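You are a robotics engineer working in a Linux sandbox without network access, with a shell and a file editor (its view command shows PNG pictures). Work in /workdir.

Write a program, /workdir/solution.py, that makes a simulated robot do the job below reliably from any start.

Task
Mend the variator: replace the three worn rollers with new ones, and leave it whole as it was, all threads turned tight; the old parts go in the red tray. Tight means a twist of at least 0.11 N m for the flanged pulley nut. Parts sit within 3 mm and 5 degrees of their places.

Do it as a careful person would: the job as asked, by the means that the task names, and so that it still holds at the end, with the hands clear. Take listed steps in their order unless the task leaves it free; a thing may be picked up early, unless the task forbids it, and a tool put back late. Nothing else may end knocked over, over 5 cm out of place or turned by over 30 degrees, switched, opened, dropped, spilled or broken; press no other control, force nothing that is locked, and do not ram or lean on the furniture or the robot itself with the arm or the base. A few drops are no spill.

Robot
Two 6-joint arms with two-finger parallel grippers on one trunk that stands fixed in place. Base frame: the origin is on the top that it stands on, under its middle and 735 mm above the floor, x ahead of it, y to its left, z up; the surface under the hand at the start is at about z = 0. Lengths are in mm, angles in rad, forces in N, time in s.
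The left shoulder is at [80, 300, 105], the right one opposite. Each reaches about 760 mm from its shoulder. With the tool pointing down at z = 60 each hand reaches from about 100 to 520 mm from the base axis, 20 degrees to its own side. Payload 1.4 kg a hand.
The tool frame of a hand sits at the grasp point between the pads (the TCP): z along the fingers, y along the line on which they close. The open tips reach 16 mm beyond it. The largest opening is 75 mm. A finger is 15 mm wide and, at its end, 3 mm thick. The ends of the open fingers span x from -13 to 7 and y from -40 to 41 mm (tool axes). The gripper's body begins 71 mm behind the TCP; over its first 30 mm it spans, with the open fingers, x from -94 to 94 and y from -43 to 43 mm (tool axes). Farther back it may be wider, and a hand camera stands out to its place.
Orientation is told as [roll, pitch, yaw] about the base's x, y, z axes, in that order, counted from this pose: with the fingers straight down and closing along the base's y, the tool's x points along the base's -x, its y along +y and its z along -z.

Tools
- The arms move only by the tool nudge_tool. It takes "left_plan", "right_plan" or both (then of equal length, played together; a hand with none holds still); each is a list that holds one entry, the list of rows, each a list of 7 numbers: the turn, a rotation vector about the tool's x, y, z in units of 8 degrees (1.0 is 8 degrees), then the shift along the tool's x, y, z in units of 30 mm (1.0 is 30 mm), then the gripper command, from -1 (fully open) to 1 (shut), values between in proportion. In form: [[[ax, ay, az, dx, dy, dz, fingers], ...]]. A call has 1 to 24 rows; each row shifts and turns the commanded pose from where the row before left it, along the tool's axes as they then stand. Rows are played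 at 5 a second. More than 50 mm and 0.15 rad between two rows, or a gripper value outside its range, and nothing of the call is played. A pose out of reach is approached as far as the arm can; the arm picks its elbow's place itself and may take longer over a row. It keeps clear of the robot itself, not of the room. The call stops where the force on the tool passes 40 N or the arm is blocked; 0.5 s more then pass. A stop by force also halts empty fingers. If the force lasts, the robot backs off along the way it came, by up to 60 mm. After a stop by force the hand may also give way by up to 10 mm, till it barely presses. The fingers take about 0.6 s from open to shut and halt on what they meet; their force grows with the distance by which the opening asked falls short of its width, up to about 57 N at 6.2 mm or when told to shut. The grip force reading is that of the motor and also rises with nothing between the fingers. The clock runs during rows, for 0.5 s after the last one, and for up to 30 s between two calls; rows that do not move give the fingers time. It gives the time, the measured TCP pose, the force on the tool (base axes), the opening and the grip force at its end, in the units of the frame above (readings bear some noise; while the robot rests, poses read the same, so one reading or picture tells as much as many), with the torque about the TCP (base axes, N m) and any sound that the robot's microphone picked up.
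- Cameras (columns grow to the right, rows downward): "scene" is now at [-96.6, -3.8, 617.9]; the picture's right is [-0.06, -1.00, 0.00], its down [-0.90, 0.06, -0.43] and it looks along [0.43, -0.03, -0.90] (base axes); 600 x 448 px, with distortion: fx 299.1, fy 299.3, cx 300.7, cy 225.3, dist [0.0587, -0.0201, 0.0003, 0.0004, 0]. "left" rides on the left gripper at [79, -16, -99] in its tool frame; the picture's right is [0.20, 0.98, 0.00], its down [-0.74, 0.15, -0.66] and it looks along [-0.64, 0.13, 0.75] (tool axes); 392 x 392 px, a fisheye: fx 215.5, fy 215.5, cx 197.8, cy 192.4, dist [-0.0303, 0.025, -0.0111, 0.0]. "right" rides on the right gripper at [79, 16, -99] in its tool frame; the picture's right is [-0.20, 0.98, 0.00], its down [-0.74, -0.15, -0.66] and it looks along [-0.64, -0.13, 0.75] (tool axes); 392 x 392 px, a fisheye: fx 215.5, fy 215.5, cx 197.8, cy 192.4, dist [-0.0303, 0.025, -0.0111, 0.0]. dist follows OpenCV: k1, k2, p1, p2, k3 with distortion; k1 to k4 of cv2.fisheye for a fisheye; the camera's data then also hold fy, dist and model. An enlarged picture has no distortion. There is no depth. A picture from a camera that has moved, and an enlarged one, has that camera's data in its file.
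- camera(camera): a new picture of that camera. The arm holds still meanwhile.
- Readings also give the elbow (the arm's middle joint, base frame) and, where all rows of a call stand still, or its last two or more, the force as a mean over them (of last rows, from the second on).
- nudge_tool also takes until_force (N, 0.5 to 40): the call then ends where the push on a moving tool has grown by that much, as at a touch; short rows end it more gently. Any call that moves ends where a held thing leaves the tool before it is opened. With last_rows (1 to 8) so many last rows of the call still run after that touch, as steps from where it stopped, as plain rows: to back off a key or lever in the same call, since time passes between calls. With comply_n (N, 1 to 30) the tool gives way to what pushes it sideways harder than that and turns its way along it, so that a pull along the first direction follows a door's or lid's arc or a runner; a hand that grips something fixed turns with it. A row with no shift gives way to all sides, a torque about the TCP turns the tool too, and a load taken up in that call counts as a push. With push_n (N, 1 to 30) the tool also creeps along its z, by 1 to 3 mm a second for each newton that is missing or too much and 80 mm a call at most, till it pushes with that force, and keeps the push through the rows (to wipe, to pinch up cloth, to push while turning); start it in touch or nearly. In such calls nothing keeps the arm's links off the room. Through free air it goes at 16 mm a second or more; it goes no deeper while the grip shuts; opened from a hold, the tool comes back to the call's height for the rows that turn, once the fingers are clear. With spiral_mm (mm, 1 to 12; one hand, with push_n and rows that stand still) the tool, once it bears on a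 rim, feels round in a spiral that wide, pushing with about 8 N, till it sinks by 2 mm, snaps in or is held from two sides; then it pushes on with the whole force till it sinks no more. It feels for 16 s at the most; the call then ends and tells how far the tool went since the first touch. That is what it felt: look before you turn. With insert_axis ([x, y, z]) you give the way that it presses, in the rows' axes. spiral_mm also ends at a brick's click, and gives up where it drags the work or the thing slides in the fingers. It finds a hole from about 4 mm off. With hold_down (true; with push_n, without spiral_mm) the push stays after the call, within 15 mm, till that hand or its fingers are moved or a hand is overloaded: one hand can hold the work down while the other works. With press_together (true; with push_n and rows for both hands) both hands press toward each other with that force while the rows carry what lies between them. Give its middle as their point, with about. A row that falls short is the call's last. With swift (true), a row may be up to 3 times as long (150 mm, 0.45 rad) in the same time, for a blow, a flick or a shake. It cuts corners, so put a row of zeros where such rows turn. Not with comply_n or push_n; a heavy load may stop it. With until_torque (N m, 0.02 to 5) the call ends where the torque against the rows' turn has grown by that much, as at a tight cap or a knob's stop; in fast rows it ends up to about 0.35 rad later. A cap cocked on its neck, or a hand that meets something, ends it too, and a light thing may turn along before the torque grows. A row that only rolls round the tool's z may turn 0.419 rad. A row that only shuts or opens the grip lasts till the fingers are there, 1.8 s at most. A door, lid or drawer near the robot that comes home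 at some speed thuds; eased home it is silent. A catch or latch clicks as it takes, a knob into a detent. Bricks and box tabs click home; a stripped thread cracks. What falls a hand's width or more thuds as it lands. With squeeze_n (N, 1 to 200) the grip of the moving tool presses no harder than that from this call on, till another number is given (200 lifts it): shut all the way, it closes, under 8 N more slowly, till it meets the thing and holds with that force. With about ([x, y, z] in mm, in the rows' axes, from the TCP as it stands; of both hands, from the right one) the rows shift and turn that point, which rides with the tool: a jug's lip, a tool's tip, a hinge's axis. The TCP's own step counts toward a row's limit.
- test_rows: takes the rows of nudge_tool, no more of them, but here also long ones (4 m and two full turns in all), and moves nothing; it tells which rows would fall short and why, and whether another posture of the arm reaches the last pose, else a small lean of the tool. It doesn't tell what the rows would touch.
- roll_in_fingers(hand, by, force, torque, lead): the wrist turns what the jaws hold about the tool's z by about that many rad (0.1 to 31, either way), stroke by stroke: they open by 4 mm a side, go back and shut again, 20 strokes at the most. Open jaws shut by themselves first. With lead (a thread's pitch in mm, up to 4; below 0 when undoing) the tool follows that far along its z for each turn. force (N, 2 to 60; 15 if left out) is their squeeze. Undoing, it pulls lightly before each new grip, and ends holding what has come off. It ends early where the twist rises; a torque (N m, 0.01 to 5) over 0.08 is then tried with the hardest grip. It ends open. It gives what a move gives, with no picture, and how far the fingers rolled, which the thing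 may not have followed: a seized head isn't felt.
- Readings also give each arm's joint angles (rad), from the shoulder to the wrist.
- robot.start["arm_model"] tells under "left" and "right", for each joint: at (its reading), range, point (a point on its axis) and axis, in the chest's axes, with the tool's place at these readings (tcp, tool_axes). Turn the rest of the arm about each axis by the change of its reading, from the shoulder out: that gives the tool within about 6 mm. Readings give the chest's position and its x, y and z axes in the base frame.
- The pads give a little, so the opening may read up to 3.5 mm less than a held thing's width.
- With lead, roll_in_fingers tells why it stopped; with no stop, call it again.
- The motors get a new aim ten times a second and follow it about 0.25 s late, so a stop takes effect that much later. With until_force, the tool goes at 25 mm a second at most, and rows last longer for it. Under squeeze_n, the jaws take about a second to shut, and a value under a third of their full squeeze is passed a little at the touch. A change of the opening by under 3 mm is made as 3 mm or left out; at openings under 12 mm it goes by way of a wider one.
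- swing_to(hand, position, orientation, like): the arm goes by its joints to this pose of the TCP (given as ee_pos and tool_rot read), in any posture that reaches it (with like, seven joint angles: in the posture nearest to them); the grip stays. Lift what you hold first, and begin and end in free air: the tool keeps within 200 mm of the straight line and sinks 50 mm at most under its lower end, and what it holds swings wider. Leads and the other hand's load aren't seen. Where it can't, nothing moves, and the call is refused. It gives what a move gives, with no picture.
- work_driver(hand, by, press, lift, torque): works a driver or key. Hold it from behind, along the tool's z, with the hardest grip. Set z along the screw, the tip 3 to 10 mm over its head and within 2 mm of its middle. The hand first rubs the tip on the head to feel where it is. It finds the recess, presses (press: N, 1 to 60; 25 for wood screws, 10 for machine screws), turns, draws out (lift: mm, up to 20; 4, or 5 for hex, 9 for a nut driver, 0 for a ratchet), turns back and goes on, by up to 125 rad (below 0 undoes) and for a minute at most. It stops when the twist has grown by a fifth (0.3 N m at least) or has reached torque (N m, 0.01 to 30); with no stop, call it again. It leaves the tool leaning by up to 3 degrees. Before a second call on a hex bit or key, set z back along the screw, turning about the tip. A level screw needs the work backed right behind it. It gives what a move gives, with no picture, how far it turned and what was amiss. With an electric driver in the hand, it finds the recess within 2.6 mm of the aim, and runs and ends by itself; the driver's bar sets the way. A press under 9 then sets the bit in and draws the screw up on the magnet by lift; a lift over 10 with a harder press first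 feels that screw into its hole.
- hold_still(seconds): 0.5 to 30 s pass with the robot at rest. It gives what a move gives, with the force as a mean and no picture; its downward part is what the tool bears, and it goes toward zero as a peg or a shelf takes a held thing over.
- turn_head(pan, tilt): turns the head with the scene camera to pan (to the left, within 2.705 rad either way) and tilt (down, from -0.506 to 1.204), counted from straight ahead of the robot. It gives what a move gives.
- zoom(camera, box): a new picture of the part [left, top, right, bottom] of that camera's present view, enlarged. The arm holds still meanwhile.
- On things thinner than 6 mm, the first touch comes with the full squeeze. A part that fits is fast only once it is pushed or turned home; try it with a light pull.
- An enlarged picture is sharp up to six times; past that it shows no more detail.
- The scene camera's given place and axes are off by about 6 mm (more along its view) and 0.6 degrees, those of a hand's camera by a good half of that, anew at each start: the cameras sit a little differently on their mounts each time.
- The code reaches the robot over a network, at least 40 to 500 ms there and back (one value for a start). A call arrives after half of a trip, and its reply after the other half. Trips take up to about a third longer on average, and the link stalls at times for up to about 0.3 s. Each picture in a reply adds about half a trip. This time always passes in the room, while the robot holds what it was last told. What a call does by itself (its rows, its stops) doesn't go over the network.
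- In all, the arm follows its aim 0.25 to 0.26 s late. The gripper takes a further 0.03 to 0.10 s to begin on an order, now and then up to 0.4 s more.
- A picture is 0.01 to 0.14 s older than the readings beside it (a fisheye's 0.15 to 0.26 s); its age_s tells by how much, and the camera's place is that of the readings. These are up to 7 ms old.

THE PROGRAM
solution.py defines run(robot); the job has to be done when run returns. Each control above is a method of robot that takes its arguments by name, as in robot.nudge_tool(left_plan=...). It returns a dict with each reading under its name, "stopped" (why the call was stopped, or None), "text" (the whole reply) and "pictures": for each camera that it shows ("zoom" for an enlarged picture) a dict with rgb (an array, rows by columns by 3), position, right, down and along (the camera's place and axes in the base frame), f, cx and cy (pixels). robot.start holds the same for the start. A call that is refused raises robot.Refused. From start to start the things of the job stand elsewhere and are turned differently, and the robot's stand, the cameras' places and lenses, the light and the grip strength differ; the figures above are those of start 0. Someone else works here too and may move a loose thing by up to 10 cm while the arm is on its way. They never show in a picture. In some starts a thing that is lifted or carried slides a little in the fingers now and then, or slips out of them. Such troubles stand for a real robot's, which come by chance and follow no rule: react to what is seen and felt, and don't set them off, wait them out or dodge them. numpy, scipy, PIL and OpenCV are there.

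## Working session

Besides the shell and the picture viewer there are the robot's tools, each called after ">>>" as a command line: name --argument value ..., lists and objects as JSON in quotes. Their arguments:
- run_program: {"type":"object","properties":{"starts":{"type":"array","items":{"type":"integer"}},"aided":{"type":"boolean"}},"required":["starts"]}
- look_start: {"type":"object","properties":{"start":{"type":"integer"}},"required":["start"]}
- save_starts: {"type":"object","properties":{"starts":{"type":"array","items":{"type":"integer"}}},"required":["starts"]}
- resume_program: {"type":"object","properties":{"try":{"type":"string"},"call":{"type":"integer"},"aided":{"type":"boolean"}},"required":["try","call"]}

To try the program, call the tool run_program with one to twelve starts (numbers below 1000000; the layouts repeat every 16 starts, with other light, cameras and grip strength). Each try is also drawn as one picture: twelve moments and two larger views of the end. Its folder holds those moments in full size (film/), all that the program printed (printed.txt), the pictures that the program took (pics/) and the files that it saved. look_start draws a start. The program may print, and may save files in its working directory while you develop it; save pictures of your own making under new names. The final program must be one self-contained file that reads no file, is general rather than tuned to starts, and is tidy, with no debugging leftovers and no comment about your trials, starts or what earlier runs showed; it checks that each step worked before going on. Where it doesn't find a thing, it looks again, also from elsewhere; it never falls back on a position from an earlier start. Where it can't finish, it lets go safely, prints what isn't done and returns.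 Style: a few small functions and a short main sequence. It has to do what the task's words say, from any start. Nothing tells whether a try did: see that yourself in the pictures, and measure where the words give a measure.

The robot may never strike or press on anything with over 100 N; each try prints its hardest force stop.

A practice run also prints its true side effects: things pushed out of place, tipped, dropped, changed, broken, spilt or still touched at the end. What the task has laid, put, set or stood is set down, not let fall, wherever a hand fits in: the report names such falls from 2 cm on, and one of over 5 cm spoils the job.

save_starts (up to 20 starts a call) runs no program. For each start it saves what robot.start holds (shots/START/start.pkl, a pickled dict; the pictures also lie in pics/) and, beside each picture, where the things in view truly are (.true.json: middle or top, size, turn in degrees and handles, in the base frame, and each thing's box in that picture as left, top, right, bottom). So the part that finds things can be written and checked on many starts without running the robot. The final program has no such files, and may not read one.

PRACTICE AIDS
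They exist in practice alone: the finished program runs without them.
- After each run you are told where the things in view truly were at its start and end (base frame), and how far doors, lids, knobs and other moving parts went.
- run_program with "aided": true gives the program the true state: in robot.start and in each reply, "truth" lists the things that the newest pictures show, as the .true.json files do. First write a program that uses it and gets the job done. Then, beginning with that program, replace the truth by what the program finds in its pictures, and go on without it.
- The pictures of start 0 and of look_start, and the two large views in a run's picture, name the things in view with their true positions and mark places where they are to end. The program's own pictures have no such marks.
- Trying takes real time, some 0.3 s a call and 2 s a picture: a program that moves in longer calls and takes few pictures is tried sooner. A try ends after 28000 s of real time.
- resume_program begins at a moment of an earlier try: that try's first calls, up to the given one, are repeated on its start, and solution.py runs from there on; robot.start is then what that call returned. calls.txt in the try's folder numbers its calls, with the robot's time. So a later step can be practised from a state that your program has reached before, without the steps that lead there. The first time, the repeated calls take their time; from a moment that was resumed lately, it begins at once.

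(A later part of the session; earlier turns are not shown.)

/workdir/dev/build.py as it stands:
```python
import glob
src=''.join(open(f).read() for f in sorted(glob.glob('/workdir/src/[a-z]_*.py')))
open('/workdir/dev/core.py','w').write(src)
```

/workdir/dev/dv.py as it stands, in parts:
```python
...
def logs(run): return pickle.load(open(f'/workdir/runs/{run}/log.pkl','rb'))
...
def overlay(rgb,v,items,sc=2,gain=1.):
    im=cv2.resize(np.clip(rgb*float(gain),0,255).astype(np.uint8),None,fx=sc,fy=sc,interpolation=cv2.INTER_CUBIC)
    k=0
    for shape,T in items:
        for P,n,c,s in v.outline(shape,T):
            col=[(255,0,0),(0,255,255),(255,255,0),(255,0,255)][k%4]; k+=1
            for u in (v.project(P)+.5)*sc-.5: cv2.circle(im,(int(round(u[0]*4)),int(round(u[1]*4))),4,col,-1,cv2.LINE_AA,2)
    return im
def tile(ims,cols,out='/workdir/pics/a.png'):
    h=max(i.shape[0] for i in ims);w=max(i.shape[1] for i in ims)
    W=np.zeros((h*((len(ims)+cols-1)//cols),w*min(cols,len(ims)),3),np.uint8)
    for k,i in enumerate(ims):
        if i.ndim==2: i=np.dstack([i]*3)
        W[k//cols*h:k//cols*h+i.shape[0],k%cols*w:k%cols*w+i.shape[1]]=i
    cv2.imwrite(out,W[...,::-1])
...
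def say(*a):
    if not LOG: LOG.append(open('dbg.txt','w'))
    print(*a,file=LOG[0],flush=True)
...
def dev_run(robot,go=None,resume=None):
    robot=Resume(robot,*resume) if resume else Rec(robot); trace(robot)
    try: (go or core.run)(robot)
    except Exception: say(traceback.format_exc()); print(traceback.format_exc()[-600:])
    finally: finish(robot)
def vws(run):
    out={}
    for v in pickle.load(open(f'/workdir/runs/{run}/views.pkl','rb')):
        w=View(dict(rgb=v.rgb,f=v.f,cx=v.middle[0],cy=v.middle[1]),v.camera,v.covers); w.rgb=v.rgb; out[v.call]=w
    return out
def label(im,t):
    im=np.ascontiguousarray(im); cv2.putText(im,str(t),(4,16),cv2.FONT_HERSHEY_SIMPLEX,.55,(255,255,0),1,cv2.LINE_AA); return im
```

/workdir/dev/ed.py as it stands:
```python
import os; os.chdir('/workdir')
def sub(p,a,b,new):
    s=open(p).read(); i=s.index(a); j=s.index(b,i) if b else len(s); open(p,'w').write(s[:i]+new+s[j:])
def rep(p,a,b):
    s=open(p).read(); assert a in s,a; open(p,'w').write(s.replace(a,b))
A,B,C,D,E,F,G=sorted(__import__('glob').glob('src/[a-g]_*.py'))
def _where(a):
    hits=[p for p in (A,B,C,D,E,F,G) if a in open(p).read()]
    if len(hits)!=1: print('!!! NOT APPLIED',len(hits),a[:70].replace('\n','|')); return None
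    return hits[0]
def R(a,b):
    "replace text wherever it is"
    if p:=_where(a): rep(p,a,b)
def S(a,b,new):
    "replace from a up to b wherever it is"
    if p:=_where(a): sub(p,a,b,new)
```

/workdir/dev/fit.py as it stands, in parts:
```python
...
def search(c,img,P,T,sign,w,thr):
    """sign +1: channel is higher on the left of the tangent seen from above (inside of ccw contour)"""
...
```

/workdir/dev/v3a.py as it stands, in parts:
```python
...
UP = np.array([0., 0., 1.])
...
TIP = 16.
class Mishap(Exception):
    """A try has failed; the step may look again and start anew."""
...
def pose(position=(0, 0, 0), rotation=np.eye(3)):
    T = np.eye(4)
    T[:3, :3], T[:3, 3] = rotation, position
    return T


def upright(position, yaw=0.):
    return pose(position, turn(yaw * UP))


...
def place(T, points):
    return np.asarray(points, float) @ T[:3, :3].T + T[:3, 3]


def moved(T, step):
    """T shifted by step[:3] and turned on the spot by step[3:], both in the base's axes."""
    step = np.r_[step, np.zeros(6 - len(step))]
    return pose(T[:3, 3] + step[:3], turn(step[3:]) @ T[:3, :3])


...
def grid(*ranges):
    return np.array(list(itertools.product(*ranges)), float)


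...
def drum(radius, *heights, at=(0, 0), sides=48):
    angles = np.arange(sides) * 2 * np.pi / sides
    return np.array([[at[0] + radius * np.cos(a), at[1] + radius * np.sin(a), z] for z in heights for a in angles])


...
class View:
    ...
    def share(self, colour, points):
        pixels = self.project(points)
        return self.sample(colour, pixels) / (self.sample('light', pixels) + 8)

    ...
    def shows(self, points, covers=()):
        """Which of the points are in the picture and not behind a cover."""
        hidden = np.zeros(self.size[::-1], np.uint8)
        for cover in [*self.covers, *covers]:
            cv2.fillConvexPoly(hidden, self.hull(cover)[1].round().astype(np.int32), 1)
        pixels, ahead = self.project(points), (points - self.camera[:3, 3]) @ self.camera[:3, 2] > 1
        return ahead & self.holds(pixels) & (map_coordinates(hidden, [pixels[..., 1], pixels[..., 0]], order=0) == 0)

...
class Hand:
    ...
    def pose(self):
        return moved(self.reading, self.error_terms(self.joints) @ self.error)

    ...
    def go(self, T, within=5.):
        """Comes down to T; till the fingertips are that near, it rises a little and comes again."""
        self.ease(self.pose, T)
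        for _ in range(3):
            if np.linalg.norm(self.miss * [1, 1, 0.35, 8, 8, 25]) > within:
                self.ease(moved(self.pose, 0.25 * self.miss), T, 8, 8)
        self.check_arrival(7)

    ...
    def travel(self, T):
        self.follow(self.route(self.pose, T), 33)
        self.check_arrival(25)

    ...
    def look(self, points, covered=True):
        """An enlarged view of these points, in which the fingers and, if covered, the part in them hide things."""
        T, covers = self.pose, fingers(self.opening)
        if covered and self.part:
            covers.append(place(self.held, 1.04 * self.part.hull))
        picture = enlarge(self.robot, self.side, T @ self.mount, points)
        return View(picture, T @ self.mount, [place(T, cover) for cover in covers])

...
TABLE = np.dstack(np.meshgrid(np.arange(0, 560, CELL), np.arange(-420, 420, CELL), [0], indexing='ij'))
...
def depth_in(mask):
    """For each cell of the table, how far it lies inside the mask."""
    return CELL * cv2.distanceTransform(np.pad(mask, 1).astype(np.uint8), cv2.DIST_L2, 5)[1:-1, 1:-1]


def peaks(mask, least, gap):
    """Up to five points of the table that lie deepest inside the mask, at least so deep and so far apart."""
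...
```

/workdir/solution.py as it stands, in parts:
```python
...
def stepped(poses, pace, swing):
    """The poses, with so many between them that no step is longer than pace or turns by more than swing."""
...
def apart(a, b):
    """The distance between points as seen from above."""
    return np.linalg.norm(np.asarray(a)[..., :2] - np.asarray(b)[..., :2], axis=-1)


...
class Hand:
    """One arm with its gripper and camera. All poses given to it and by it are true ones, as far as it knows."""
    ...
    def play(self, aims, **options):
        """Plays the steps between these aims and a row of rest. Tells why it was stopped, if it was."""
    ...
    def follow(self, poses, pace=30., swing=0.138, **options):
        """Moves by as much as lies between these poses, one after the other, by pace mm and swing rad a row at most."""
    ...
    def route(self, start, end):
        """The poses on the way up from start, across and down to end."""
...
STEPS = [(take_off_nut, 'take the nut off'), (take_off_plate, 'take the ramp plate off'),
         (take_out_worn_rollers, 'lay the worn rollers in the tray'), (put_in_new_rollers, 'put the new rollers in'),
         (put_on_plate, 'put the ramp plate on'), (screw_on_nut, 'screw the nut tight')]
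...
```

```bash
cd /workdir
cat > dev/t42.py <<'E'
from dv import *
import re,sys
ims=[]
for run in ('025_start16','025_start27'):
    L=logs(run); txt=open(f'/workdir/runs/{run}/dbg.txt').read(); V=vws(run)
    last=None
    for i,(n,kw,r) in enumerate(L):
        for t in r.get('truth',[]) if isinstance(r,dict) else []:
            if t['name']=='red tray':
                c=(t.get('centre'),t.get('top'),t.get('turn'))
                if str(c)!=last: print(run,i,{k:v for k,v in t.items() if k not in('name','box')}); last=str(c)
    for m in re.finditer(r'> lay_in_tray #(\d+)\n(.*?)> free_hands',txt,re.S):
        print('\n'.join(l[:140] for l in m[2].split('\n') if l.startswith('      #') or 'allows' in l))
        ims.append(label(V[min(k for k in V if k>=int(m[1]))].rgb.copy(),run))
tile(ims,3)
E
cd dev && python3 t42.py | head -80
```

```text
025_start16 0 {'top': [290.0, -164.0, 4.0], 'size': [100.0, 120.0], 'yaw': -83.0}
025_start16 6 {'centre': [290.0, -164.0, 14.0], 'size': [110.0, 130.0, 28.0], 'yaw': -83.0, 'tilt': 0, 'foot_top_z': [0.0, 28.0]}
025_start16 7 {'top': [290.0, -164.0, 4.0], 'size': [100.0, 120.0], 'yaw': -83.0}
025_start16 7 {'centre': [290.0, -164.0, 14.0], 'size': [110.0, 130.0, 28.0], 'yaw': -83.0, 'tilt': 0, 'foot_top_z': [0.0, 28.0]}
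025_start16 8 {'top': [290.0, -164.0, 4.0], 'size': [100.0, 120.0], 'yaw': -83.0}
025_start16 8 {'centre': [290.0, -164.0, 14.0], 'size': [110.0, 130.0, 28.0], 'yaw': -83.0, 'tilt': 0, 'foot_top_z': [0.0, 28.0]}
025_start16 9 {'top': [290.0, -164.0, 4.0], 'size': [100.0, 120.0], 'yaw': -83.0}
025_start16 9 {'centre': [290.0, -164.0, 14.0], 'size': [110.0, 130.0, 28.0], 'yaw': -83.0, 'tilt': 0, 'foot_top_z': [0.0, 28.0]}
025_start16 10 {'top': [290.0, -164.0, 4.0], 'size': [100.0, 120.0], 'yaw': -83.0}
025_start16 10 {'centre': [290.0, -164.0, 14.0], 'size': [110.0, 130.0, 28.0], 'yaw': -83.0, 'tilt': 0, 'foot_top_z': [0.0, 28.0]}
025_start16 11 {'top': [290.0, -164.0, 4.0], 'size': [100.0, 120.0], 'yaw': -83.0}
025_start16 11 {'centre': [290.0, -164.0, 14.0], 'size': [110.0, 130.0, 28.0], 'yaw': -83.0, 'tilt': 0, 'foot_top_z': [0.0, 28.0]}
025_start16 12 {'top': [290.0, -164.0, 4.0], 'size': [100.0, 120.0], 'yaw': -83.0}
025_start16 12 {'centre': [290.0, -164.0, 14.0], 'size': [110.0, 130.0, 28.0], 'yaw': -83.0, 'tilt': 0, 'foot_top_z': [0.0, 28.0]}
025_start16 13 {'top': [290.0, -164.0, 4.0], 'size': [100.0, 120.0], 'yaw': -83.0}
025_start16 13 {'centre': [290.0, -164.0, 14.0], 'size': [110.0, 130.0, 28.0], 'yaw': -83.0, 'tilt': 0, 'foot_top_z': [0.0, 28.0]}
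025_start16 14 {'top': [290.0, -164.0, 4.0], 'size': [100.0, 120.0], 'yaw': -83.0}
025_start16 14 {'centre': [290.0, -164.0, 14.0], 'size': [110.0, 130.0, 28.0], 'yaw': -83.0, 'tilt': 0, 'foot_top_z': [0.0, 28.0]}
025_start16 15 {'top': [290.0, -164.0, 4.0], 'size': [100.0, 120.0], 'yaw': -83.0}
025_start16 15 {'centre': [290.0, -164.0, 14.0], 'size': [110.0, 130.0, 28.0], 'yaw': -83.0, 'tilt': 0, 'foot_top_z': [0.0, 28.0]}
025_start16 16 {'top': [290.0, -164.0, 4.0], 'size': [100.0, 120.0], 'yaw': -83.0}
025_start16 16 {'centre': [290.0, -164.0, 14.0], 'size': [110.0, 130.0, 28.0], 'yaw': -83.0, 'tilt': 0, 'foot_top_z': [0.0, 28.0]}
025_start16 17 {'top': [290.0, -164.0, 4.0], 'size': [100.0, 120.0], 'yaw': -83.0}
025_start16 17 {'centre': [290.0, -164.0, 14.0], 'size': [110.0, 130.0, 28.0], 'yaw': -83.0, 'tilt': 0, 'foot_top_z': [0.0, 28.0]}
025_start16 18 {'top': [290.0, -164.0, 4.0], 'size': [100.0, 120.0], 'yaw': -83.0}
025_start16 18 {'centre': [290.0, -164.0, 14.0], 'size': [110.0, 130.0, 28.0], 'yaw': -83.0, 'tilt': 0, 'foot_top_z': [0.0, 28.0]}
025_start16 19 {'top': [290.0, -164.0, 4.0], 'size': [100.0, 120.0], 'yaw': -83.0}
025_start16 19 {'centre': [290.0, -164.0, 14.0], 'size': [110.0, 130.0, 28.0], 'yaw': -83.0, 'tilt': 0, 'foot_top_z': [0.0, 28.0]}
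025_start16 20 {'top': [290.0, -164.0, 4.0], 'size': [100.0, 120.0], 'yaw': -83.0}
025_start16 20 {'centre': [290.0, -164.0, 14.0], 'size': [110.0, 130.0, 28.0], 'yaw': -83.0, 'tilt': 0, 'foot_top_z': [0.0, 28.0]}
025_start16 21 {'top': [290.0, -164.0, 4.0], 'size': [100.0, 120.0], 'yaw': -83.0}
025_start16 21 {'centre': [290.0, -164.0, 14.0], 'size': [110.0, 130.0, 28.0], 'yaw': -83.0, 'tilt': 0, 'foot_top_z': [0.0, 28.0]}
025_start16 22 {'top': [290.0, -164.0, 4.0], 'size': [100.0, 120.0], 'yaw': -83.0}
025_start16 22 {'centre': [290.0, -164.0, 14.0], 'size': [110.0, 130.0, 28.0], 'yaw': -83.0, 'tilt': 0, 'foot_top_z': [0.0, 28.0]}
025_start16 23 {'top': [290.0, -164.0, 4.0], 'size': [100.0, 120.0], 'yaw': -83.0}
025_start16 23 {'centre': [290.0, -164.0, 14.0], 'size': [110.0, 130.0, 28.0], 'yaw': -83.0, 'tilt': 0, 'foot_top_z': [0.0, 28.0]}
025_start16 24 {'top': [290.0, -164.0, 4.0], 'size': [100.0, 120.0], 'yaw': -83.0}
025_start16 24 {'centre': [290.0, -164.0, 14.0], 'size': [110.0, 130.0, 28.0], 'yaw': -83.0, 'tilt': 0, 'foot_top_z': [0.0, 28.0]}
025_start16 25 {'top': [290.0, -164.0, 4.0], 'size': [100.0, 120.0], 'yaw': -83.0}
025_start16 25 {'centre': [290.0, -164.0, 14.0], 'size': [110.0, 130.0, 28.0], 'yaw': -83.0, 'tilt': 0, 'foot_top_z': [0.0, 28.0]}
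025_start16 26 {'top': [290.0, -164.0, 4.0], 'size': [100.0, 120.0], 'yaw': -83.0}
025_start16 26 {'centre': [290.0, -164.0, 14.0], 'size': [110.0, 130.0, 28.0], 'yaw': -83.0, 'tilt': 0, 'foot_top_z': [0.0, 28.0]}
025_start16 27 {'top': [290.0, -164.0, 4.0], 'size': [100.0, 120.0], 'yaw': -83.0}
025_start16 27 {'centre': [290.0, -164.0, 14.0], 'size': [110.0, 130.0, 28.0], 'yaw': -83.0, 'tilt': 0, 'foot_top_z': [0.0, 28.0]}
025_start16 28 {'top': [290.0, -164.0, 4.0], 'size': [100.0, 120.0], 'yaw': -83.0}
025_start16 28 {'centre': [290.0, -164.0, 14.0], 'size': [110.0, 130.0, 28.0], 'yaw': -83.0, 'tilt': 0, 'foot_top_z': [0.0, 28.0]}
025_start16 29 {'top': [290.0, -164.0, 4.0], 'size': [100.0, 120.0], 'yaw': -83.0}
025_start16 29 {'centre': [290.0, -164.0, 14.0], 'size': [110.0, 130.0, 28.0], 'yaw': -83.0, 'tilt': 0, 'foot_top_z': [0.0, 28.0]}
025_start16 30 {'top': [290.0, -164.0, 4.0], 'size': [100.0, 120.0], 'yaw': -83.0}
025_start16 30 {'centre': [290.0, -164.0, 14.0], 'size': [110.0, 130.0, 28.0], 'yaw': -83.0, 'tilt': 0, 'foot_top_z': [0.0, 28.0]}
025_start16 31 {'top': [290.0, -164.0, 4.0], 'size': [100.0, 120.0], 'yaw': -83.0}
025_start16 31 {'centre': [290.0, -164.0, 14.0], 'size': [110.0, 130.0, 28.0], 'yaw': -83.0, 'tilt': 0, 'foot_top_z': [0.0, 28.0]}
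025_start16 32 {'top': [290.0, -164.0, 4.0], 'size': [100.0, 120.0], 'yaw': -83.0}
025_start16 32 {'centre': [290.0, -164.0, 14.0], 'size': [110.0, 130.0, 28.0], 'yaw': -83.0, 'tilt': 0, 'foot_top_z': [0.0, 28.0]}
025_start16 33 {'top': [290.0, -164.0, 4.0], 'size': [100.0, 120.0], 'yaw': -83.0}
025_start16 33 {'centre': [290.0, -164.0, 14.0], 'size': [110.0, 130.0, 28.0], 'yaw': -83.0, 'tilt': 0, 'foot_top_z': [0.0, 28.0]}
025_start16 34 {'top': [290.0, -164.0, 4.0], 'size': [100.0, 120.0], 'yaw': -83.0}
025_start16 34 {'centre': [290.0, -164.0, 14.0], 'size': [110.0, 130.0, 28.0], 'yaw': -83.0, 'tilt': 0, 'foot_top_z': [0.0, 28.0]}
025_start16 35 {'top': [290.0, -164.0, 4.0], 'size': [100.0, 120.0], 'yaw': -83.0}
025_start16 35 {'centre': [290.0, -164.0, 14.0], 'size': [110.0, 130.0, 28.0], 'yaw': -83.0, 'tilt': 0, 'foot_top_z': [0.0, 28.0]}
025_start16 36 {'top': [290.0, -164.0, 4.0], 'size': [100.0, 120.0], 'yaw': -83.0}
025_start16 36 {'centre': [290.0, -164.0, 14.0], 'size': [110.0, 130.0, 28.0], 'yaw': -83.0, 'tilt': 0, 'foot_top_z': [0.0, 28.0]}
025_start16 37 {'top': [290.0, -164.0, 4.0], 'size': [100.0, 120.0], 'yaw': -83.0}
025_start16 37 {'centre': [290.0, -164.0, 14.0], 'size': [110.0, 130.0, 28.0], 'yaw': -83.0, 'tilt': 0, 'foot_top_z': [0.0, 28.0]}
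025_start16 38 {'top': [290.0, -164.0, 4.0], 'size': [100.0, 120.0], 'yaw': -83.0}
025_start16 38 {'centre': [290.0, -164.0, 14.0], 'size': [110.0, 130.0, 28.0], 'yaw': -83.0, 'tilt': 0, 'foot_top_z': [0.0, 28.0]}
025_start16 39 {'top': [290.0, -164.0, 4.0], 'size': [100.0, 120.0], 'yaw': -83.0}
025_start16 39 {'centre': [290.0, -164.0, 14.0], 'size': [110.0, 130.0, 28.0], 'yaw': -83.0, 'tilt': 0, 'foot_top_z': [0.0, 28.0]}
025_start16 40 {'top': [290.0, -164.0, 4.0], 'size': [100.0, 120.0], 'yaw': -83.0}
025_start16 40 {'centre': [290.0, -164.0, 14.0], 'size': [110.0, 130.0, 28.0], 'yaw': -83.0, 'tilt': 0, 'foot_top_z': [0.0, 28.0]}
025_start16 41 {'top': [290.0, -164.0, 4.0], 'size': [100.0, 120.0], 'yaw': -83.0}
025_start16 41 {'centre': [290.0, -164.0, 14.0], 'size': [110.0, 130.0, 28.0], 'yaw': -83.0, 'tilt': 0, 'foot_top_z': [0.0, 28.0]}
025_start16 42 {'top': [290.0, -164.0, 4.0], 'size': [100.0, 120.0], 'yaw': -83.0}
025_start16 42 {'centre': [290.0, -164.0, 14.0], 'size': [110.0, 130.0, 28.0], 'yaw': -83.0, 'tilt': 0, 'foot_top_z': [0.0, 28.0]}
025_start16 43 {'top': [290.0, -164.0, 4.0], 'size': [100.0, 120.0], 'yaw': -83.0}
025_start16 43 {'centre': [290.0, -164.0, 14.0], 'size': [110.0, 130.0, 28.0], 'yaw': -83.0, 'tilt': 0, 'foot_top_z': [0.0, 28.0]}
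025_start16 44 {'top': [290.0, -164.0, 4.0], 'size': [100.0, 120.0], 'yaw': -83.0}
025_start16 44 {'centre': [290.0, -164.0, 14.0], 'size': [110.0, 130.0, 28.0], 'yaw': -83.0, 'tilt': 0, 'foot_top_z': [0.0, 28.0]}
025_start16 45 {'top': [290.0, -164.0, 4.0], 'size': [100.0, 120.0], 'yaw': -83.0}
025_start16 45 {'centre': [290.0, -164.0, 14.0], 'size': [110.0, 130.0, 28.0], 'yaw': -83.0, 'tilt': 0, 'foot_top_z': [0.0, 28.0]}Traceback (most recent call last):
  File "/workdir/dev/t42.py", line 11, in <module>
    if str(c)!=last: print(run,i,{k:v for k,v in t.items() if k not in('name','box')}); last=str(c)
                     ~~~~~^^^^^^^^^^^^^^^^^^^^^^^^^^^^^^^^^^^^^^^^^^^^^^^^^^^^^^^^^^^^
BrokenPipeError: [Errno 32] Broken pipe
```

View /workdir/pics/a.png

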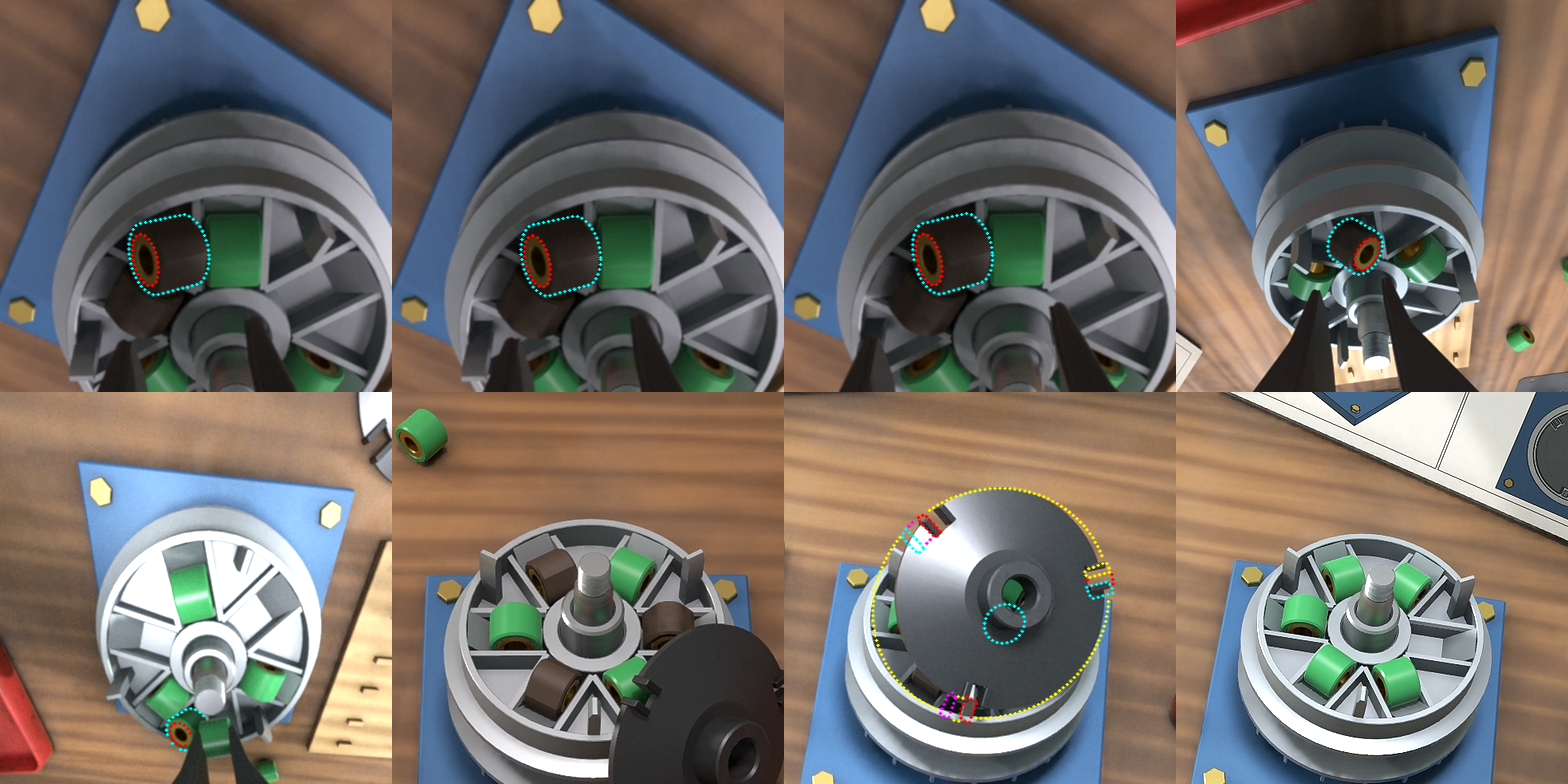

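```bash
cd /workdir/dev && sed -i "s/if t\['name'\]=='red tray':/if t['name']=='red tray' and 'top' in t:/" t42.py && python3 t42.py > /tmp/o.txt; head -60 /tmp/o.txt
```

```text
025_start16 0 {'top': [290.0, -164.0, 4.0], 'size': [100.0, 120.0], 'yaw': -83.0}
025_start16 228 {'top': [292.0, -167.0, 4.0], 'size': [100.0, 120.0], 'yaw': -85.0}
      #181 t412 r tip[ 302.9 -164.4  136.4] rpy[-0.6  0.3 29.2] F[2. 0. 1.] Tz0.0 w13.8  13  
    allows True r [ 326. -180.   17.] [ 0.  0. 24.] open 25.8
      #184 t416 r tip[ 326.4 -180.1   53.2] rpy[-0.1 -0.2 24.3] F[-0.  1.  2.] Tz-0.04 w13.8  7  
      #185 t419 r tip[ 324.3 -180.8   16.9] rpy[-0.2  0.5 24.3] F[-1.  0.  1.] Tz0.0 w13.8  11  
      #186 t420 r tip[ 324.1 -180.9   16.8] rpy[-0.2  0.6 24.3] F[-1.  0.  0.] Tz-0.01 w25.8  1  
      #187 t422 r tip[ 324.1 -181.3   54.4] rpy[-0.1  0.1 24.3] F[ 0. -0. -1.] Tz0.01 w25.8  4  
      #202 t455 r tip[ 274.  -157.2  142.5] rpy[ 0.  -0.8 33.9] F[2. 1. 1.] Tz0.02 w14.1  24  
    allows True r [ 272. -160.   17.] [ 0.  0. 33.] open 26.1
      #205 t458 r tip[ 272.2 -159.2   54.6] rpy[ 0.   0.1 33.1] F[-1. -0.  1.] Tz0.0 w14.1  7  
      #206 t462 r tip[ 270.5 -160.7   14.7] rpy[ 0.2  0.3 33.5] F[-0. -0.  1.] Tz-0.01 w14.1  11  
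      #207 t463 r tip[ 270.5 -160.7   14.7] rpy[ 0.2  0.3 33.5] F[-0. -0.  1.] Tz-0.02 w26.1  1  
      #208 t464 r tip[ 270.9 -160.8   53.9] rpy[ 0.2  0.4 33.6] F[ 0. -0. -2.] Tz0.0 w26.1  4  
      #223 t496 r tip[ 334.1 -134.4  139.1] rpy[ 0.4 -0.2 31.5] F[-2. -2. -1.] Tz0.02 w13.8  15  
    allows True r [ 342. -146.   17.] [ 0.  0. 29.] open 25.8
      #226 t499 r tip[ 341.2 -144.9   54.2] rpy[ 0.3 -0.5 28.7] F[ 0. -0.  1.] Tz-0.01 w13.8  7  
      #227 t502 r tip[ 342.5 -145.2   19.2] rpy[ 0.   0.1 28.6] F[-1. -1.  3.] Tz-0.02 w13.8  11  
      #228 t503 r tip[ 342.4 -144.6   19.1] rpy[ 0.4  0.2 28.6] F[-1.  1.  5.] Tz0.02 w25.8  1  
      #229 t505 r tip[ 341.8 -144.7   57.1] rpy[ 0.4  0.7 28.6] F[-1.  1. -1.] Tz0.01 w25.8  4  
025_start27 0 {'top': [210.0, -217.0, 4.0], 'size': [100.0, 120.0], 'yaw': -108.0}
025_start27 214 {'top': [212.0, -220.0, 4.0], 'size': [100.0, 120.0], 'yaw': -109.0}
      #167 t352 r tip[ 232.9 -206.7  138.8] rpy[-0.   0.  28.2] F[1. 2. 0.] Tz-0.02 w13.9  14  
    allows True r [ 232. -238.   17.] [ 0.  0. 20.] open 25.9
      #170 t354 r tip[ 231.5 -238.5   51.2] rpy[-0.1 -0.  20.3] F[0. 0. 1.] Tz0.04 w13.9  8  
      #171 t357 r tip[ 230.7 -238.3   18.8] rpy[-0.   0.6 19.9] F[0. 1. 0.] Tz0.0 w13.9  10  
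      #172 t358 r tip[ 230.5 -238.1   18.3] rpy[-0.1  0.6 19.6] F[ 0. -0.  1.] Tz0.01 w25.8  1  
      #173 t360 r tip[ 232.1 -237.9   60.1] rpy[ 0.   0.2 19.4] F[ 0. -0. -1.] Tz0.0 w25.8  4  
      #188 t390 r tip[ 212.7 -179.2  139.4] rpy[-0.  -0.2 37.6] F[1. 0. 0.] Tz0.01 w13.9  24  
    allows True r [ 194. -196.   17.] [ 0.  0. 78.] open 25.9
      #191 t394 r tip[ 196.8 -196.6   50. ] rpy[ 0.2  0.4 77.7] F[1. 2. 0.] Tz0.01 w13.9  12  
      #192 t397 r tip[ 192.3 -197.4   18. ] rpy[ 0.  -0.  77.9] F[ 0. -0.  1.] Tz0.0 w13.9  10  
      #193 t398 r tip[ 192.2 -197.2   17.4] rpy[-0.1 -0.  77.9] F[ 1. -0.  1.] Tz-0.03 w26.2  1  
      #194 t399 r tip[ 192.4 -197.    59.3] rpy[-0.1 -0.1 78. ] F[ 1. -0. -2.] Tz0.02 w26.2  4  
      #209 t428 r tip[ 240.6 -196.4  141.2] rpy[ 0.6 -0.4 29.9] F[2. 2. 2.] Tz0.01 w13.9  15  
    allows True r [ 258. -212.   17.] [ 0.  0. 24.] open 25.9
      #212 t431 r tip[ 258.3 -213.5   50.7] rpy[-0.2 -0.  23.8] F[-1.  0.  1.] Tz0.01 w13.9  7  
      #213 t433 r tip[ 257.7 -212.1   20.2] rpy[-0.2  0.4 23.5] F[1. 1. 4.] Tz0.0 w13.9  10  
      #214 t435 r tip[ 256.9 -212.1   20.6] rpy[ 0.1  0.6 23.5] F[-1.  1. -0.] Tz0.0 w25.8  1  
      #215 t436 r tip[ 257.8 -212.7   60.2] rpy[-0.1 -0.  23.6] F[-0.  1. -2.] Tz-0.04 w25.8  4  
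```

View /workdir/pics/a.png

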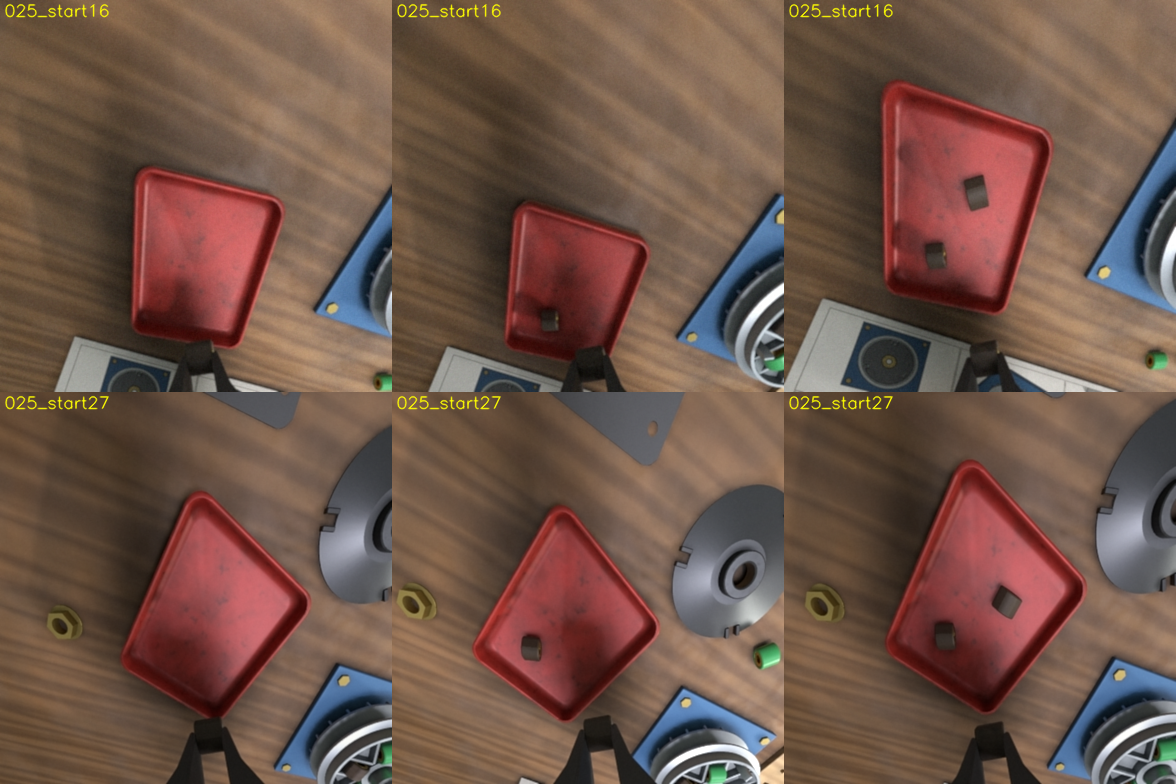

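```bash
cd /workdir && cat > /tmp/e1.py <<'E'
import sys; sys.path.insert(0,'/workdir/dev')
from ed import *
R("from scipy.ndimage import map_coordinates","from scipy.ndimage import binary_fill_holes, map_coordinates")
S("def tray_spots(view):","class Bench:",'''def red_at(view, points):
    return view.shows(points) & (view.share('red', points) > 0.6)


def tray_spots(view):
    """Points in the tray, well away from its walls, with room for a roller, the roomiest first."""
    foot, free, rim = (red_at(view, TABLE + height * UP) for height in (0, 14, 28))
    spots = peaks(free & (depth_in(binary_fill_holes(foot) & binary_fill_holes(rim)) > 14), 11, 14)
    if not spots:
        raise Mishap('the tray was not seen')
    return spots


''')
R("""    hand.travel(moved(G, 35 * UP))
    hand.go(G)
""","""    hand.travel(moved(G, 35 * UP))
    below = place(G, TIP * UP) + drum(12, -6)
    view = hand.look(below)
    if red_at(view, below).sum() < 0.7 * view.shows(below).sum():
        raise Mishap('the tray is not under the hand')
    hand.go(G)
""")
E
python3 /tmp/e1.py && python3 dev/build.py && cat > dev/t43.py <<'E'
from dv import *
import re,sys,glob
for run in sorted(sum([glob.glob('/workdir/runs/'+p+'*') for p in sys.argv[1:]],[])):
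    run=run.split('/')[-1]
    L=logs(run); txt=open(f'/workdir/runs/{run}/dbg.txt').read(); V=vws(run)
    t=[t for t in L[0][2]['truth'] if t['name']=='red tray' and 'top' in t][0]; Ti=np.linalg.inv(upright(t['top'],np.radians(t['yaw'])))
    out=[]
    for m in re.finditer(r'> lay_in_tray #(\d+)\n',txt):
        v=V[min(k for k in V if k>=int(m[1]))]; h=V[max(k for k in V if k<int(m[1]) and V[k].rgb.shape[1]==600 and V[k].f<900)]
        out.append([place(Ti,s)[:2].round().astype(int).tolist() for s in tray_spots(v)][:2]+['h',place(Ti,tray_spots(h)[0])[:2].round().astype(int).tolist()])
    print(run,out)
E
cd dev && python3 t43.py 025 022 2>&1 | head -20 | cut -c1-220
```

```text
022_start1 [[[8, -10], [11, 3], 'h', [5, 2]], [[20, 19], [6, 22], 'h', [-6, 20]], [[0, 18], [-15, -33], 'h', [-8, 18]]]
022_start11 [[[9, 9], [-4, 3], 'h', [6, -2]], [[12, -21], [-2, -24], 'h', [13, -19]], [[25, -2], [29, 11], 'h', [17, -18]]]
022_start2 [[[3, 9], [16, 5], 'h', [1, -3]], [[11, -23], [-2, -27], 'h', [7, -20]], [[-12, -14], [-15, -29], 'h', [-14, -13]]]
022_start3 [[[-6, -9], [-5, 5], 'h', [-7, -3]], [[13, 21], [-19, -34], 'h', [-23, -31]], [[-22, -33], [14, -35], 'h', [-23, -31]]]
022_start5 [[[9, -20], [11, -6], 'h', [1, 0]], [[13, 16], [-1, 20], 'h', [-7, 14]], [[-9, 2], [-15, -12], 'h', [-13, 4]]]
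022_start7 [[[1, 12], [-12, 4], 'h', [-2, 0]], [[-5, -19], [9, -23], 'h', [-9, -18]], [[18, -17], [18, -31], 'h', [15, -15]]]
025_start13 [[[2, -5], [4, 9], 'h', [-1, 11]], [[11, 26], [-2, 31], 'h', [-9, 25]], [[2, 29], [16, 34], 'h', [-11, 26]]]
025_start14 [[[4, -6], [8, 8], 'h', [2, 0]], [[13, 24], [-1, 26], 'h', [-9, 26]], [[-14, 14], [-15, 29], 'h', [-15, 17]]]
025_start16 [[[16, 16], [7, 27], 'h', [3, 8]], [[3, -10], [16, -14], 'h', [-1, -6]], [[30, -18], [31, 8], 'h', [-15, 22]]]
025_start19 [[[12, 15], [21, 4], 'h', [4, 1]], [[3, -16], [16, -19], 'h', [-1, -14]], [[25, -26], [24, -5], 'h', [22, -6]]]
025_start27 [[[8, 17], [-5, 24], 'h', [-3, 1]], [[-4, -18], [10, -16], 'h', [-7, -13]], [[-15, 29], [-7, 10], 'h', [-19, 17]]]
025_start28 [[[11, -12], [9, -26], 'h', [7, 0]], [[27, 18], [13, 22], 'h', [-7, 20]], [[3, 22], [-8, -34], 'h', [-7, 20]]]
```

```bash
cd /workdir/dev && cat > t44.py <<'E'
from dv import *
import re,sys,glob
ims=[]
for run in ('025_start16','025_start28'):
    L=logs(run); txt=open(f'/workdir/runs/{run}/dbg.txt').read(); V=vws(run)
    t=[t for t in L[0][2]['truth'] if t['name']=='red tray' and 'top' in t][0]; T=upright(t['top'],np.radians(t['yaw']))@pose([0,0,-4])
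    for m in list(re.finditer(r'> lay_in_tray #(\d+)\n',txt))[::2]:
        v=V[min(k for k in V if k>=int(m[1]))]
        ims.append(overlay(v.rgb,v,[([(grid((-55,55),(-65,65),[28]),'red',1)],T)],1))
        s=v.colours['red']/(v.colours['light']+8)
        ims.append(np.uint8(np.clip(s*200,0,255))*(s>.6).astype(np.uint8))
tile(ims,4)
E
python3 t44.py
```

```text
(no output)
```

View /workdir/pics/a.png

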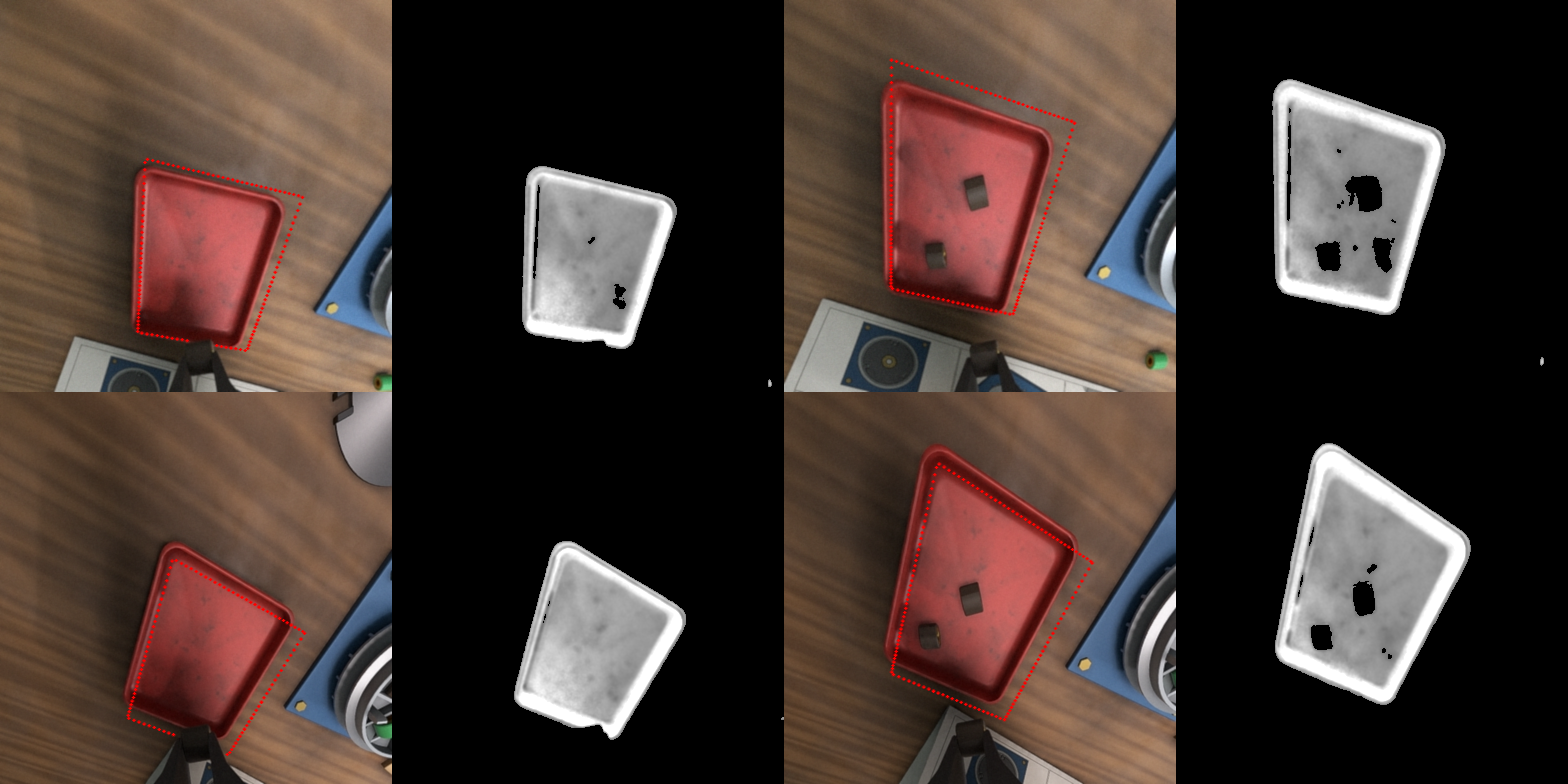

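```bash
cd /workdir/dev && cat > t45.py <<'E'
from dv import *
import re,sys,glob
for run in sorted(sum([glob.glob('/workdir/runs/'+p+'*') for p in sys.argv[1:]],[])):
    run=run.split('/')[-1]
    L=logs(run); txt=open(f'/workdir/runs/{run}/dbg.txt').read(); V=vws(run)
    t=[t for t in L[0][2]['truth'] if t['name']=='red tray' and 'top' in t][0]; T=upright(t['top'],np.radians(t['yaw']))
    m=re.search(r'> lay_in_tray #(\d+)\n',txt); out=[]
    for v in (V[min(k for k in V if k>=int(m[1]))],V[max(k for k in V if k<int(m[1]) and V[k].rgb.shape[1]==600 and V[k].f<900)]):
        P=place(T,grid(range(-30,31,2),range(-40,41,2),[0])); W=place(T,grid(range(-40,41,2),[*range(-130,-100,2)],[0])); W=np.vstack([W,place(T,grid(range(90,120,2),range(-40,40,2),[0]))])
        P=P[v.shows(P)]; W=W[v.shows(W)]
        out+=['|',*[np.round([np.percentile(s*v.share(c,P),0.5),np.percentile(s*v.share(c,W),60)],2) for c,s in (('red',1),('green',-1))]]
    print(run,*out)
E
python3 t45.py 025 022 021 2>&1 | head -20 | cut -c1-220
```

```text
021_start10 | [0.17 0.35] [0.08 0.04] | [0.66 0.33] [0.33 0.03]
021_start11 | [0.62 0.43] [0.3  0.05] | [0.76 0.38] [0.38 0.04]
021_start15 | [0.73 0.42] [0.33 0.03] | [0.72 0.36] [0.36 0.03]
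021_start25 | [0.62 0.35] [0.3  0.03] | [0.76 0.32] [0.38 0.03]
021_start6 | [0.71 0.46] [0.34 0.05] | [0.76 0.38] [0.39 0.04]
021_start8 | [0.64 0.36] [0.32 0.03] | [0.9  0.35] [0.42 0.03]
022_start1 | [0.63 0.34] [0.3  0.04] | [0.78 0.36] [0.38 0.04]
022_start11 | [0.63 0.44] [0.31 0.05] | [0.75 0.38] [0.38 0.04]
022_start2 | [0.62 0.4 ] [0.29 0.03] | [0.72 0.35] [0.36 0.03]
022_start3 | [0.64 0.42] [0.3  0.04] | [0.8  0.43] [0.37 0.03]
022_start5 | [0.59 0.35] [0.3  0.05] | [0.84 0.42] [0.39 0.04]
022_start7 | [0.6  0.31] [0.31 0.03] | [0.83 0.37] [0.41 0.06]
025_start13 | [0.63 0.35] [0.29 0.02] | [0.88 0.45] [0.4  0.05]
025_start14 | [0.61 0.32] [0.29 0.03] | [0.81 0.32] [0.4  0.04]
025_start16 | [0.56 0.33] [0.28 0.02] | [0.87 0.42] [0.41 0.04]
025_start19 | [0.34 0.4 ] [0.14 0.02] | [0.79 0.42] [0.37 0.04]
025_start27 | [0.52 0.36] [0.28 0.03] | [0.69 0.34] [0.36 0.04]
025_start28 | [0.65 0.39] [0.3  0.05] | [0.87 0.42] [0.4  0.05]
```

```bash
cd /workdir && cat > /tmp/e1.py <<'E'
import sys; sys.path.insert(0,'/workdir/dev')
from ed import *
R("(view.share('red', points) > 0.6)","(view.share('green', points) < -0.19)")
R("""green=g - (r + b) / 2, red=r - (g + b) / 2,
                            warm=r, steel""","""green=g - (r + b) / 2, warm=r,
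                            steel""")
E
python3 /tmp/e1.py && python3 dev/build.py && grep -n "'red'" src/*.py; cd dev && python3 t43.py 025 2>&1 | head -20 | cut -c1-220; cat t34.py | head -30
```

```text
025_start13 [[[0, -3], [5, 11], 'h', [-1, 11]], [[-7, 25], [9, 27], 'h', [-7, 25]], [[-9, 23], [4, 31], 'h', [-11, 24]]]
025_start14 [[[4, 0], [2, -14], 'h', [2, 0]], [[-5, 24], [13, 24], 'h', [-7, 26]], [[-15, 17], [-17, 31], 'h', [-16, 15]]]
025_start16 [[[8, -1], [8, 13], 'h', [1, 12]], [[3, -10], [17, -10], 'h', [-1, -6]], [[-9, 21], [24, 1], 'h', [-16, 20]]]
025_start19 [[[10, 10], [16, -3], 'h', [4, 1]], [[3, -16], [16, -19], 'h', [-2, -16]], [[24, -29], [24, -5], 'h', [22, -25]]]
025_start27 [[[-2, -9], [-3, 5], 'h', [-4, -3]], [[-6, -17], [8, -21], 'h', [-9, -15]], [[-18, 13], [16, -7], 'h', [-21, 16]]]
025_start28 [[[11, -12], [9, -26], 'h', [7, -6]], [[-5, 18], [27, 18], 'h', [-7, 20]], [[-5, 18], [-6, -36], 'h', [-7, 20]]]
# spots + identify on recorded views against truth
from dv import *
import glob,collections,sys,time
def bench_of(run):
    r=Resume(None,run,10**6); 
    if run<'022': del r.old[4]
    return Bench(r)
P={'worn roller':WORN,'flanged pulley nut':NUT,'dark ramp plate':PLATE,'green roller':NEW}
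if __name__=='__main__':
  R=collections.defaultdict(lambda:[0,0,0,0])
  for run in sorted(glob.glob('/workdir/runs/021*')):
    run=run.split('/')[-1]; L=logs(run); b=bench_of(run); V=vws(run)
    tv=[t['centre'] for t in L[0][2]['truth'] if t['name']=='finned sheave'][0]; off=(b.axis-tv)*[1,1,0]
    txt=open(f'/workdir/runs/{run}/dbg.txt').read()
    import re
    seat={int(m[1])+1:(eval(m[2]),np.radians(float(m[3]))) for m in re.finditer(r'> read_channels #(\d+)\n  = (\{.*\}) posts (\S+)',txt)}
    for k,v in V.items():
        head=v.rgb.shape[1]==600
        nxt=seat.get(k+1) or seat.get(k)
        if nxt: b.posts=nxt[1]; b.seated=[place(b.channel(j)@LYING,1.3*NEW.hull) for j in nxt[0]['new']+nxt[0]['worn']]
        if k<6 or (head and v.f>900) or (not head and (v.camera[2,3]<235 or v.f>420 or apart(v.camera[:3,3],b.axis)<110)): continue
        b.survey(v)
        for nm,part in P.items():
            tr=[np.array(t['centre'])+off for t in L[k][2]['truth'] if t['name']==nm and 'centre' in t and t['centre'][2]<21 and not(part is WORN and t['centre'][2]>13)]
            tr=[c for c in tr if v.shows(c+drum(10,0)).all()]
            s=b.spots(part,v,b.changes(v) if head else depth_in(b.open)>10); r=R[part.name,'head' if head else 'hand']
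            r[0]+=1; r[1]+=len(tr); hit=sum(any(apart(p,c)<8+part.radius/2 for p in s) for c in tr); r[2]+=hit
            if hit<len(tr) and head: print('miss',run,k,nm,[c.round() for c in tr],[p.round() for p in s])
            r[3]+=sum(all(apart(p,c)>1.5*part.radius for c in tr) for p in s)
  for k,v in sorted(R.items()): print(k,'views, present, hit, false',v)
```

```bash
cd /workdir && cat > dev/dropsol.py <<'E'
import sys; sys.path.insert(0,'/workdir/dev')
import dv, core, numpy as np
def run(robot):
    rng=np.random.default_rng(int(abs(robot.start['left_ee_pos'][0]*1000+robot.start['right_ee_pos'][1]*37+robot.start['left_ee_pos'][2]*771))+SEED)
    core.STEPS[:]=[core.STEPS[k] for k in KEEP]
    # each step drops its part in so many of its long carrying travels
    left={}; t0=core.Hand.travel; p0=core.persist; now=[None]
    def persist(bench,step):
        now[0]=step.__name__; left.setdefault(now[0],DROPS.get(now[0],0)); return p0(bench,step)
    core.persist=persist
    def travel(s,T):
        if s.part and left[now[0]] and core.apart(s.pose[:3,3],T[:3,3])>70:
            left[now[0]]-=1
            way=core.stepped(s.route(s.pose,T),10,0.05); k=max(1,int(rng.uniform(0.02,0.98)*len(way)))
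            s.follow(way[:k+1][::3]+[way[k]],33)
            dv.say('DROP',s.part.name,(s.pose@s.held)[:3,3].round())
            load=s.load; s.load=0; s.grip=1-2*(load+8)/75; s.play([core.pose()]); s.load=load; s.grip=1.; s.play([core.pose()]); s.play([core.pose()])
        return t0(s,T)
    core.Hand.travel=travel
    dv.dev_run(robot)
SEED=1
KEEP=(0,1,4,5)
DROPS=dict(take_off_nut=1,take_off_plate=1,put_on_plate=2,screw_on_nut=2)
E
cp dev/dropsol.py solution.py
```

```text
(no output)
```

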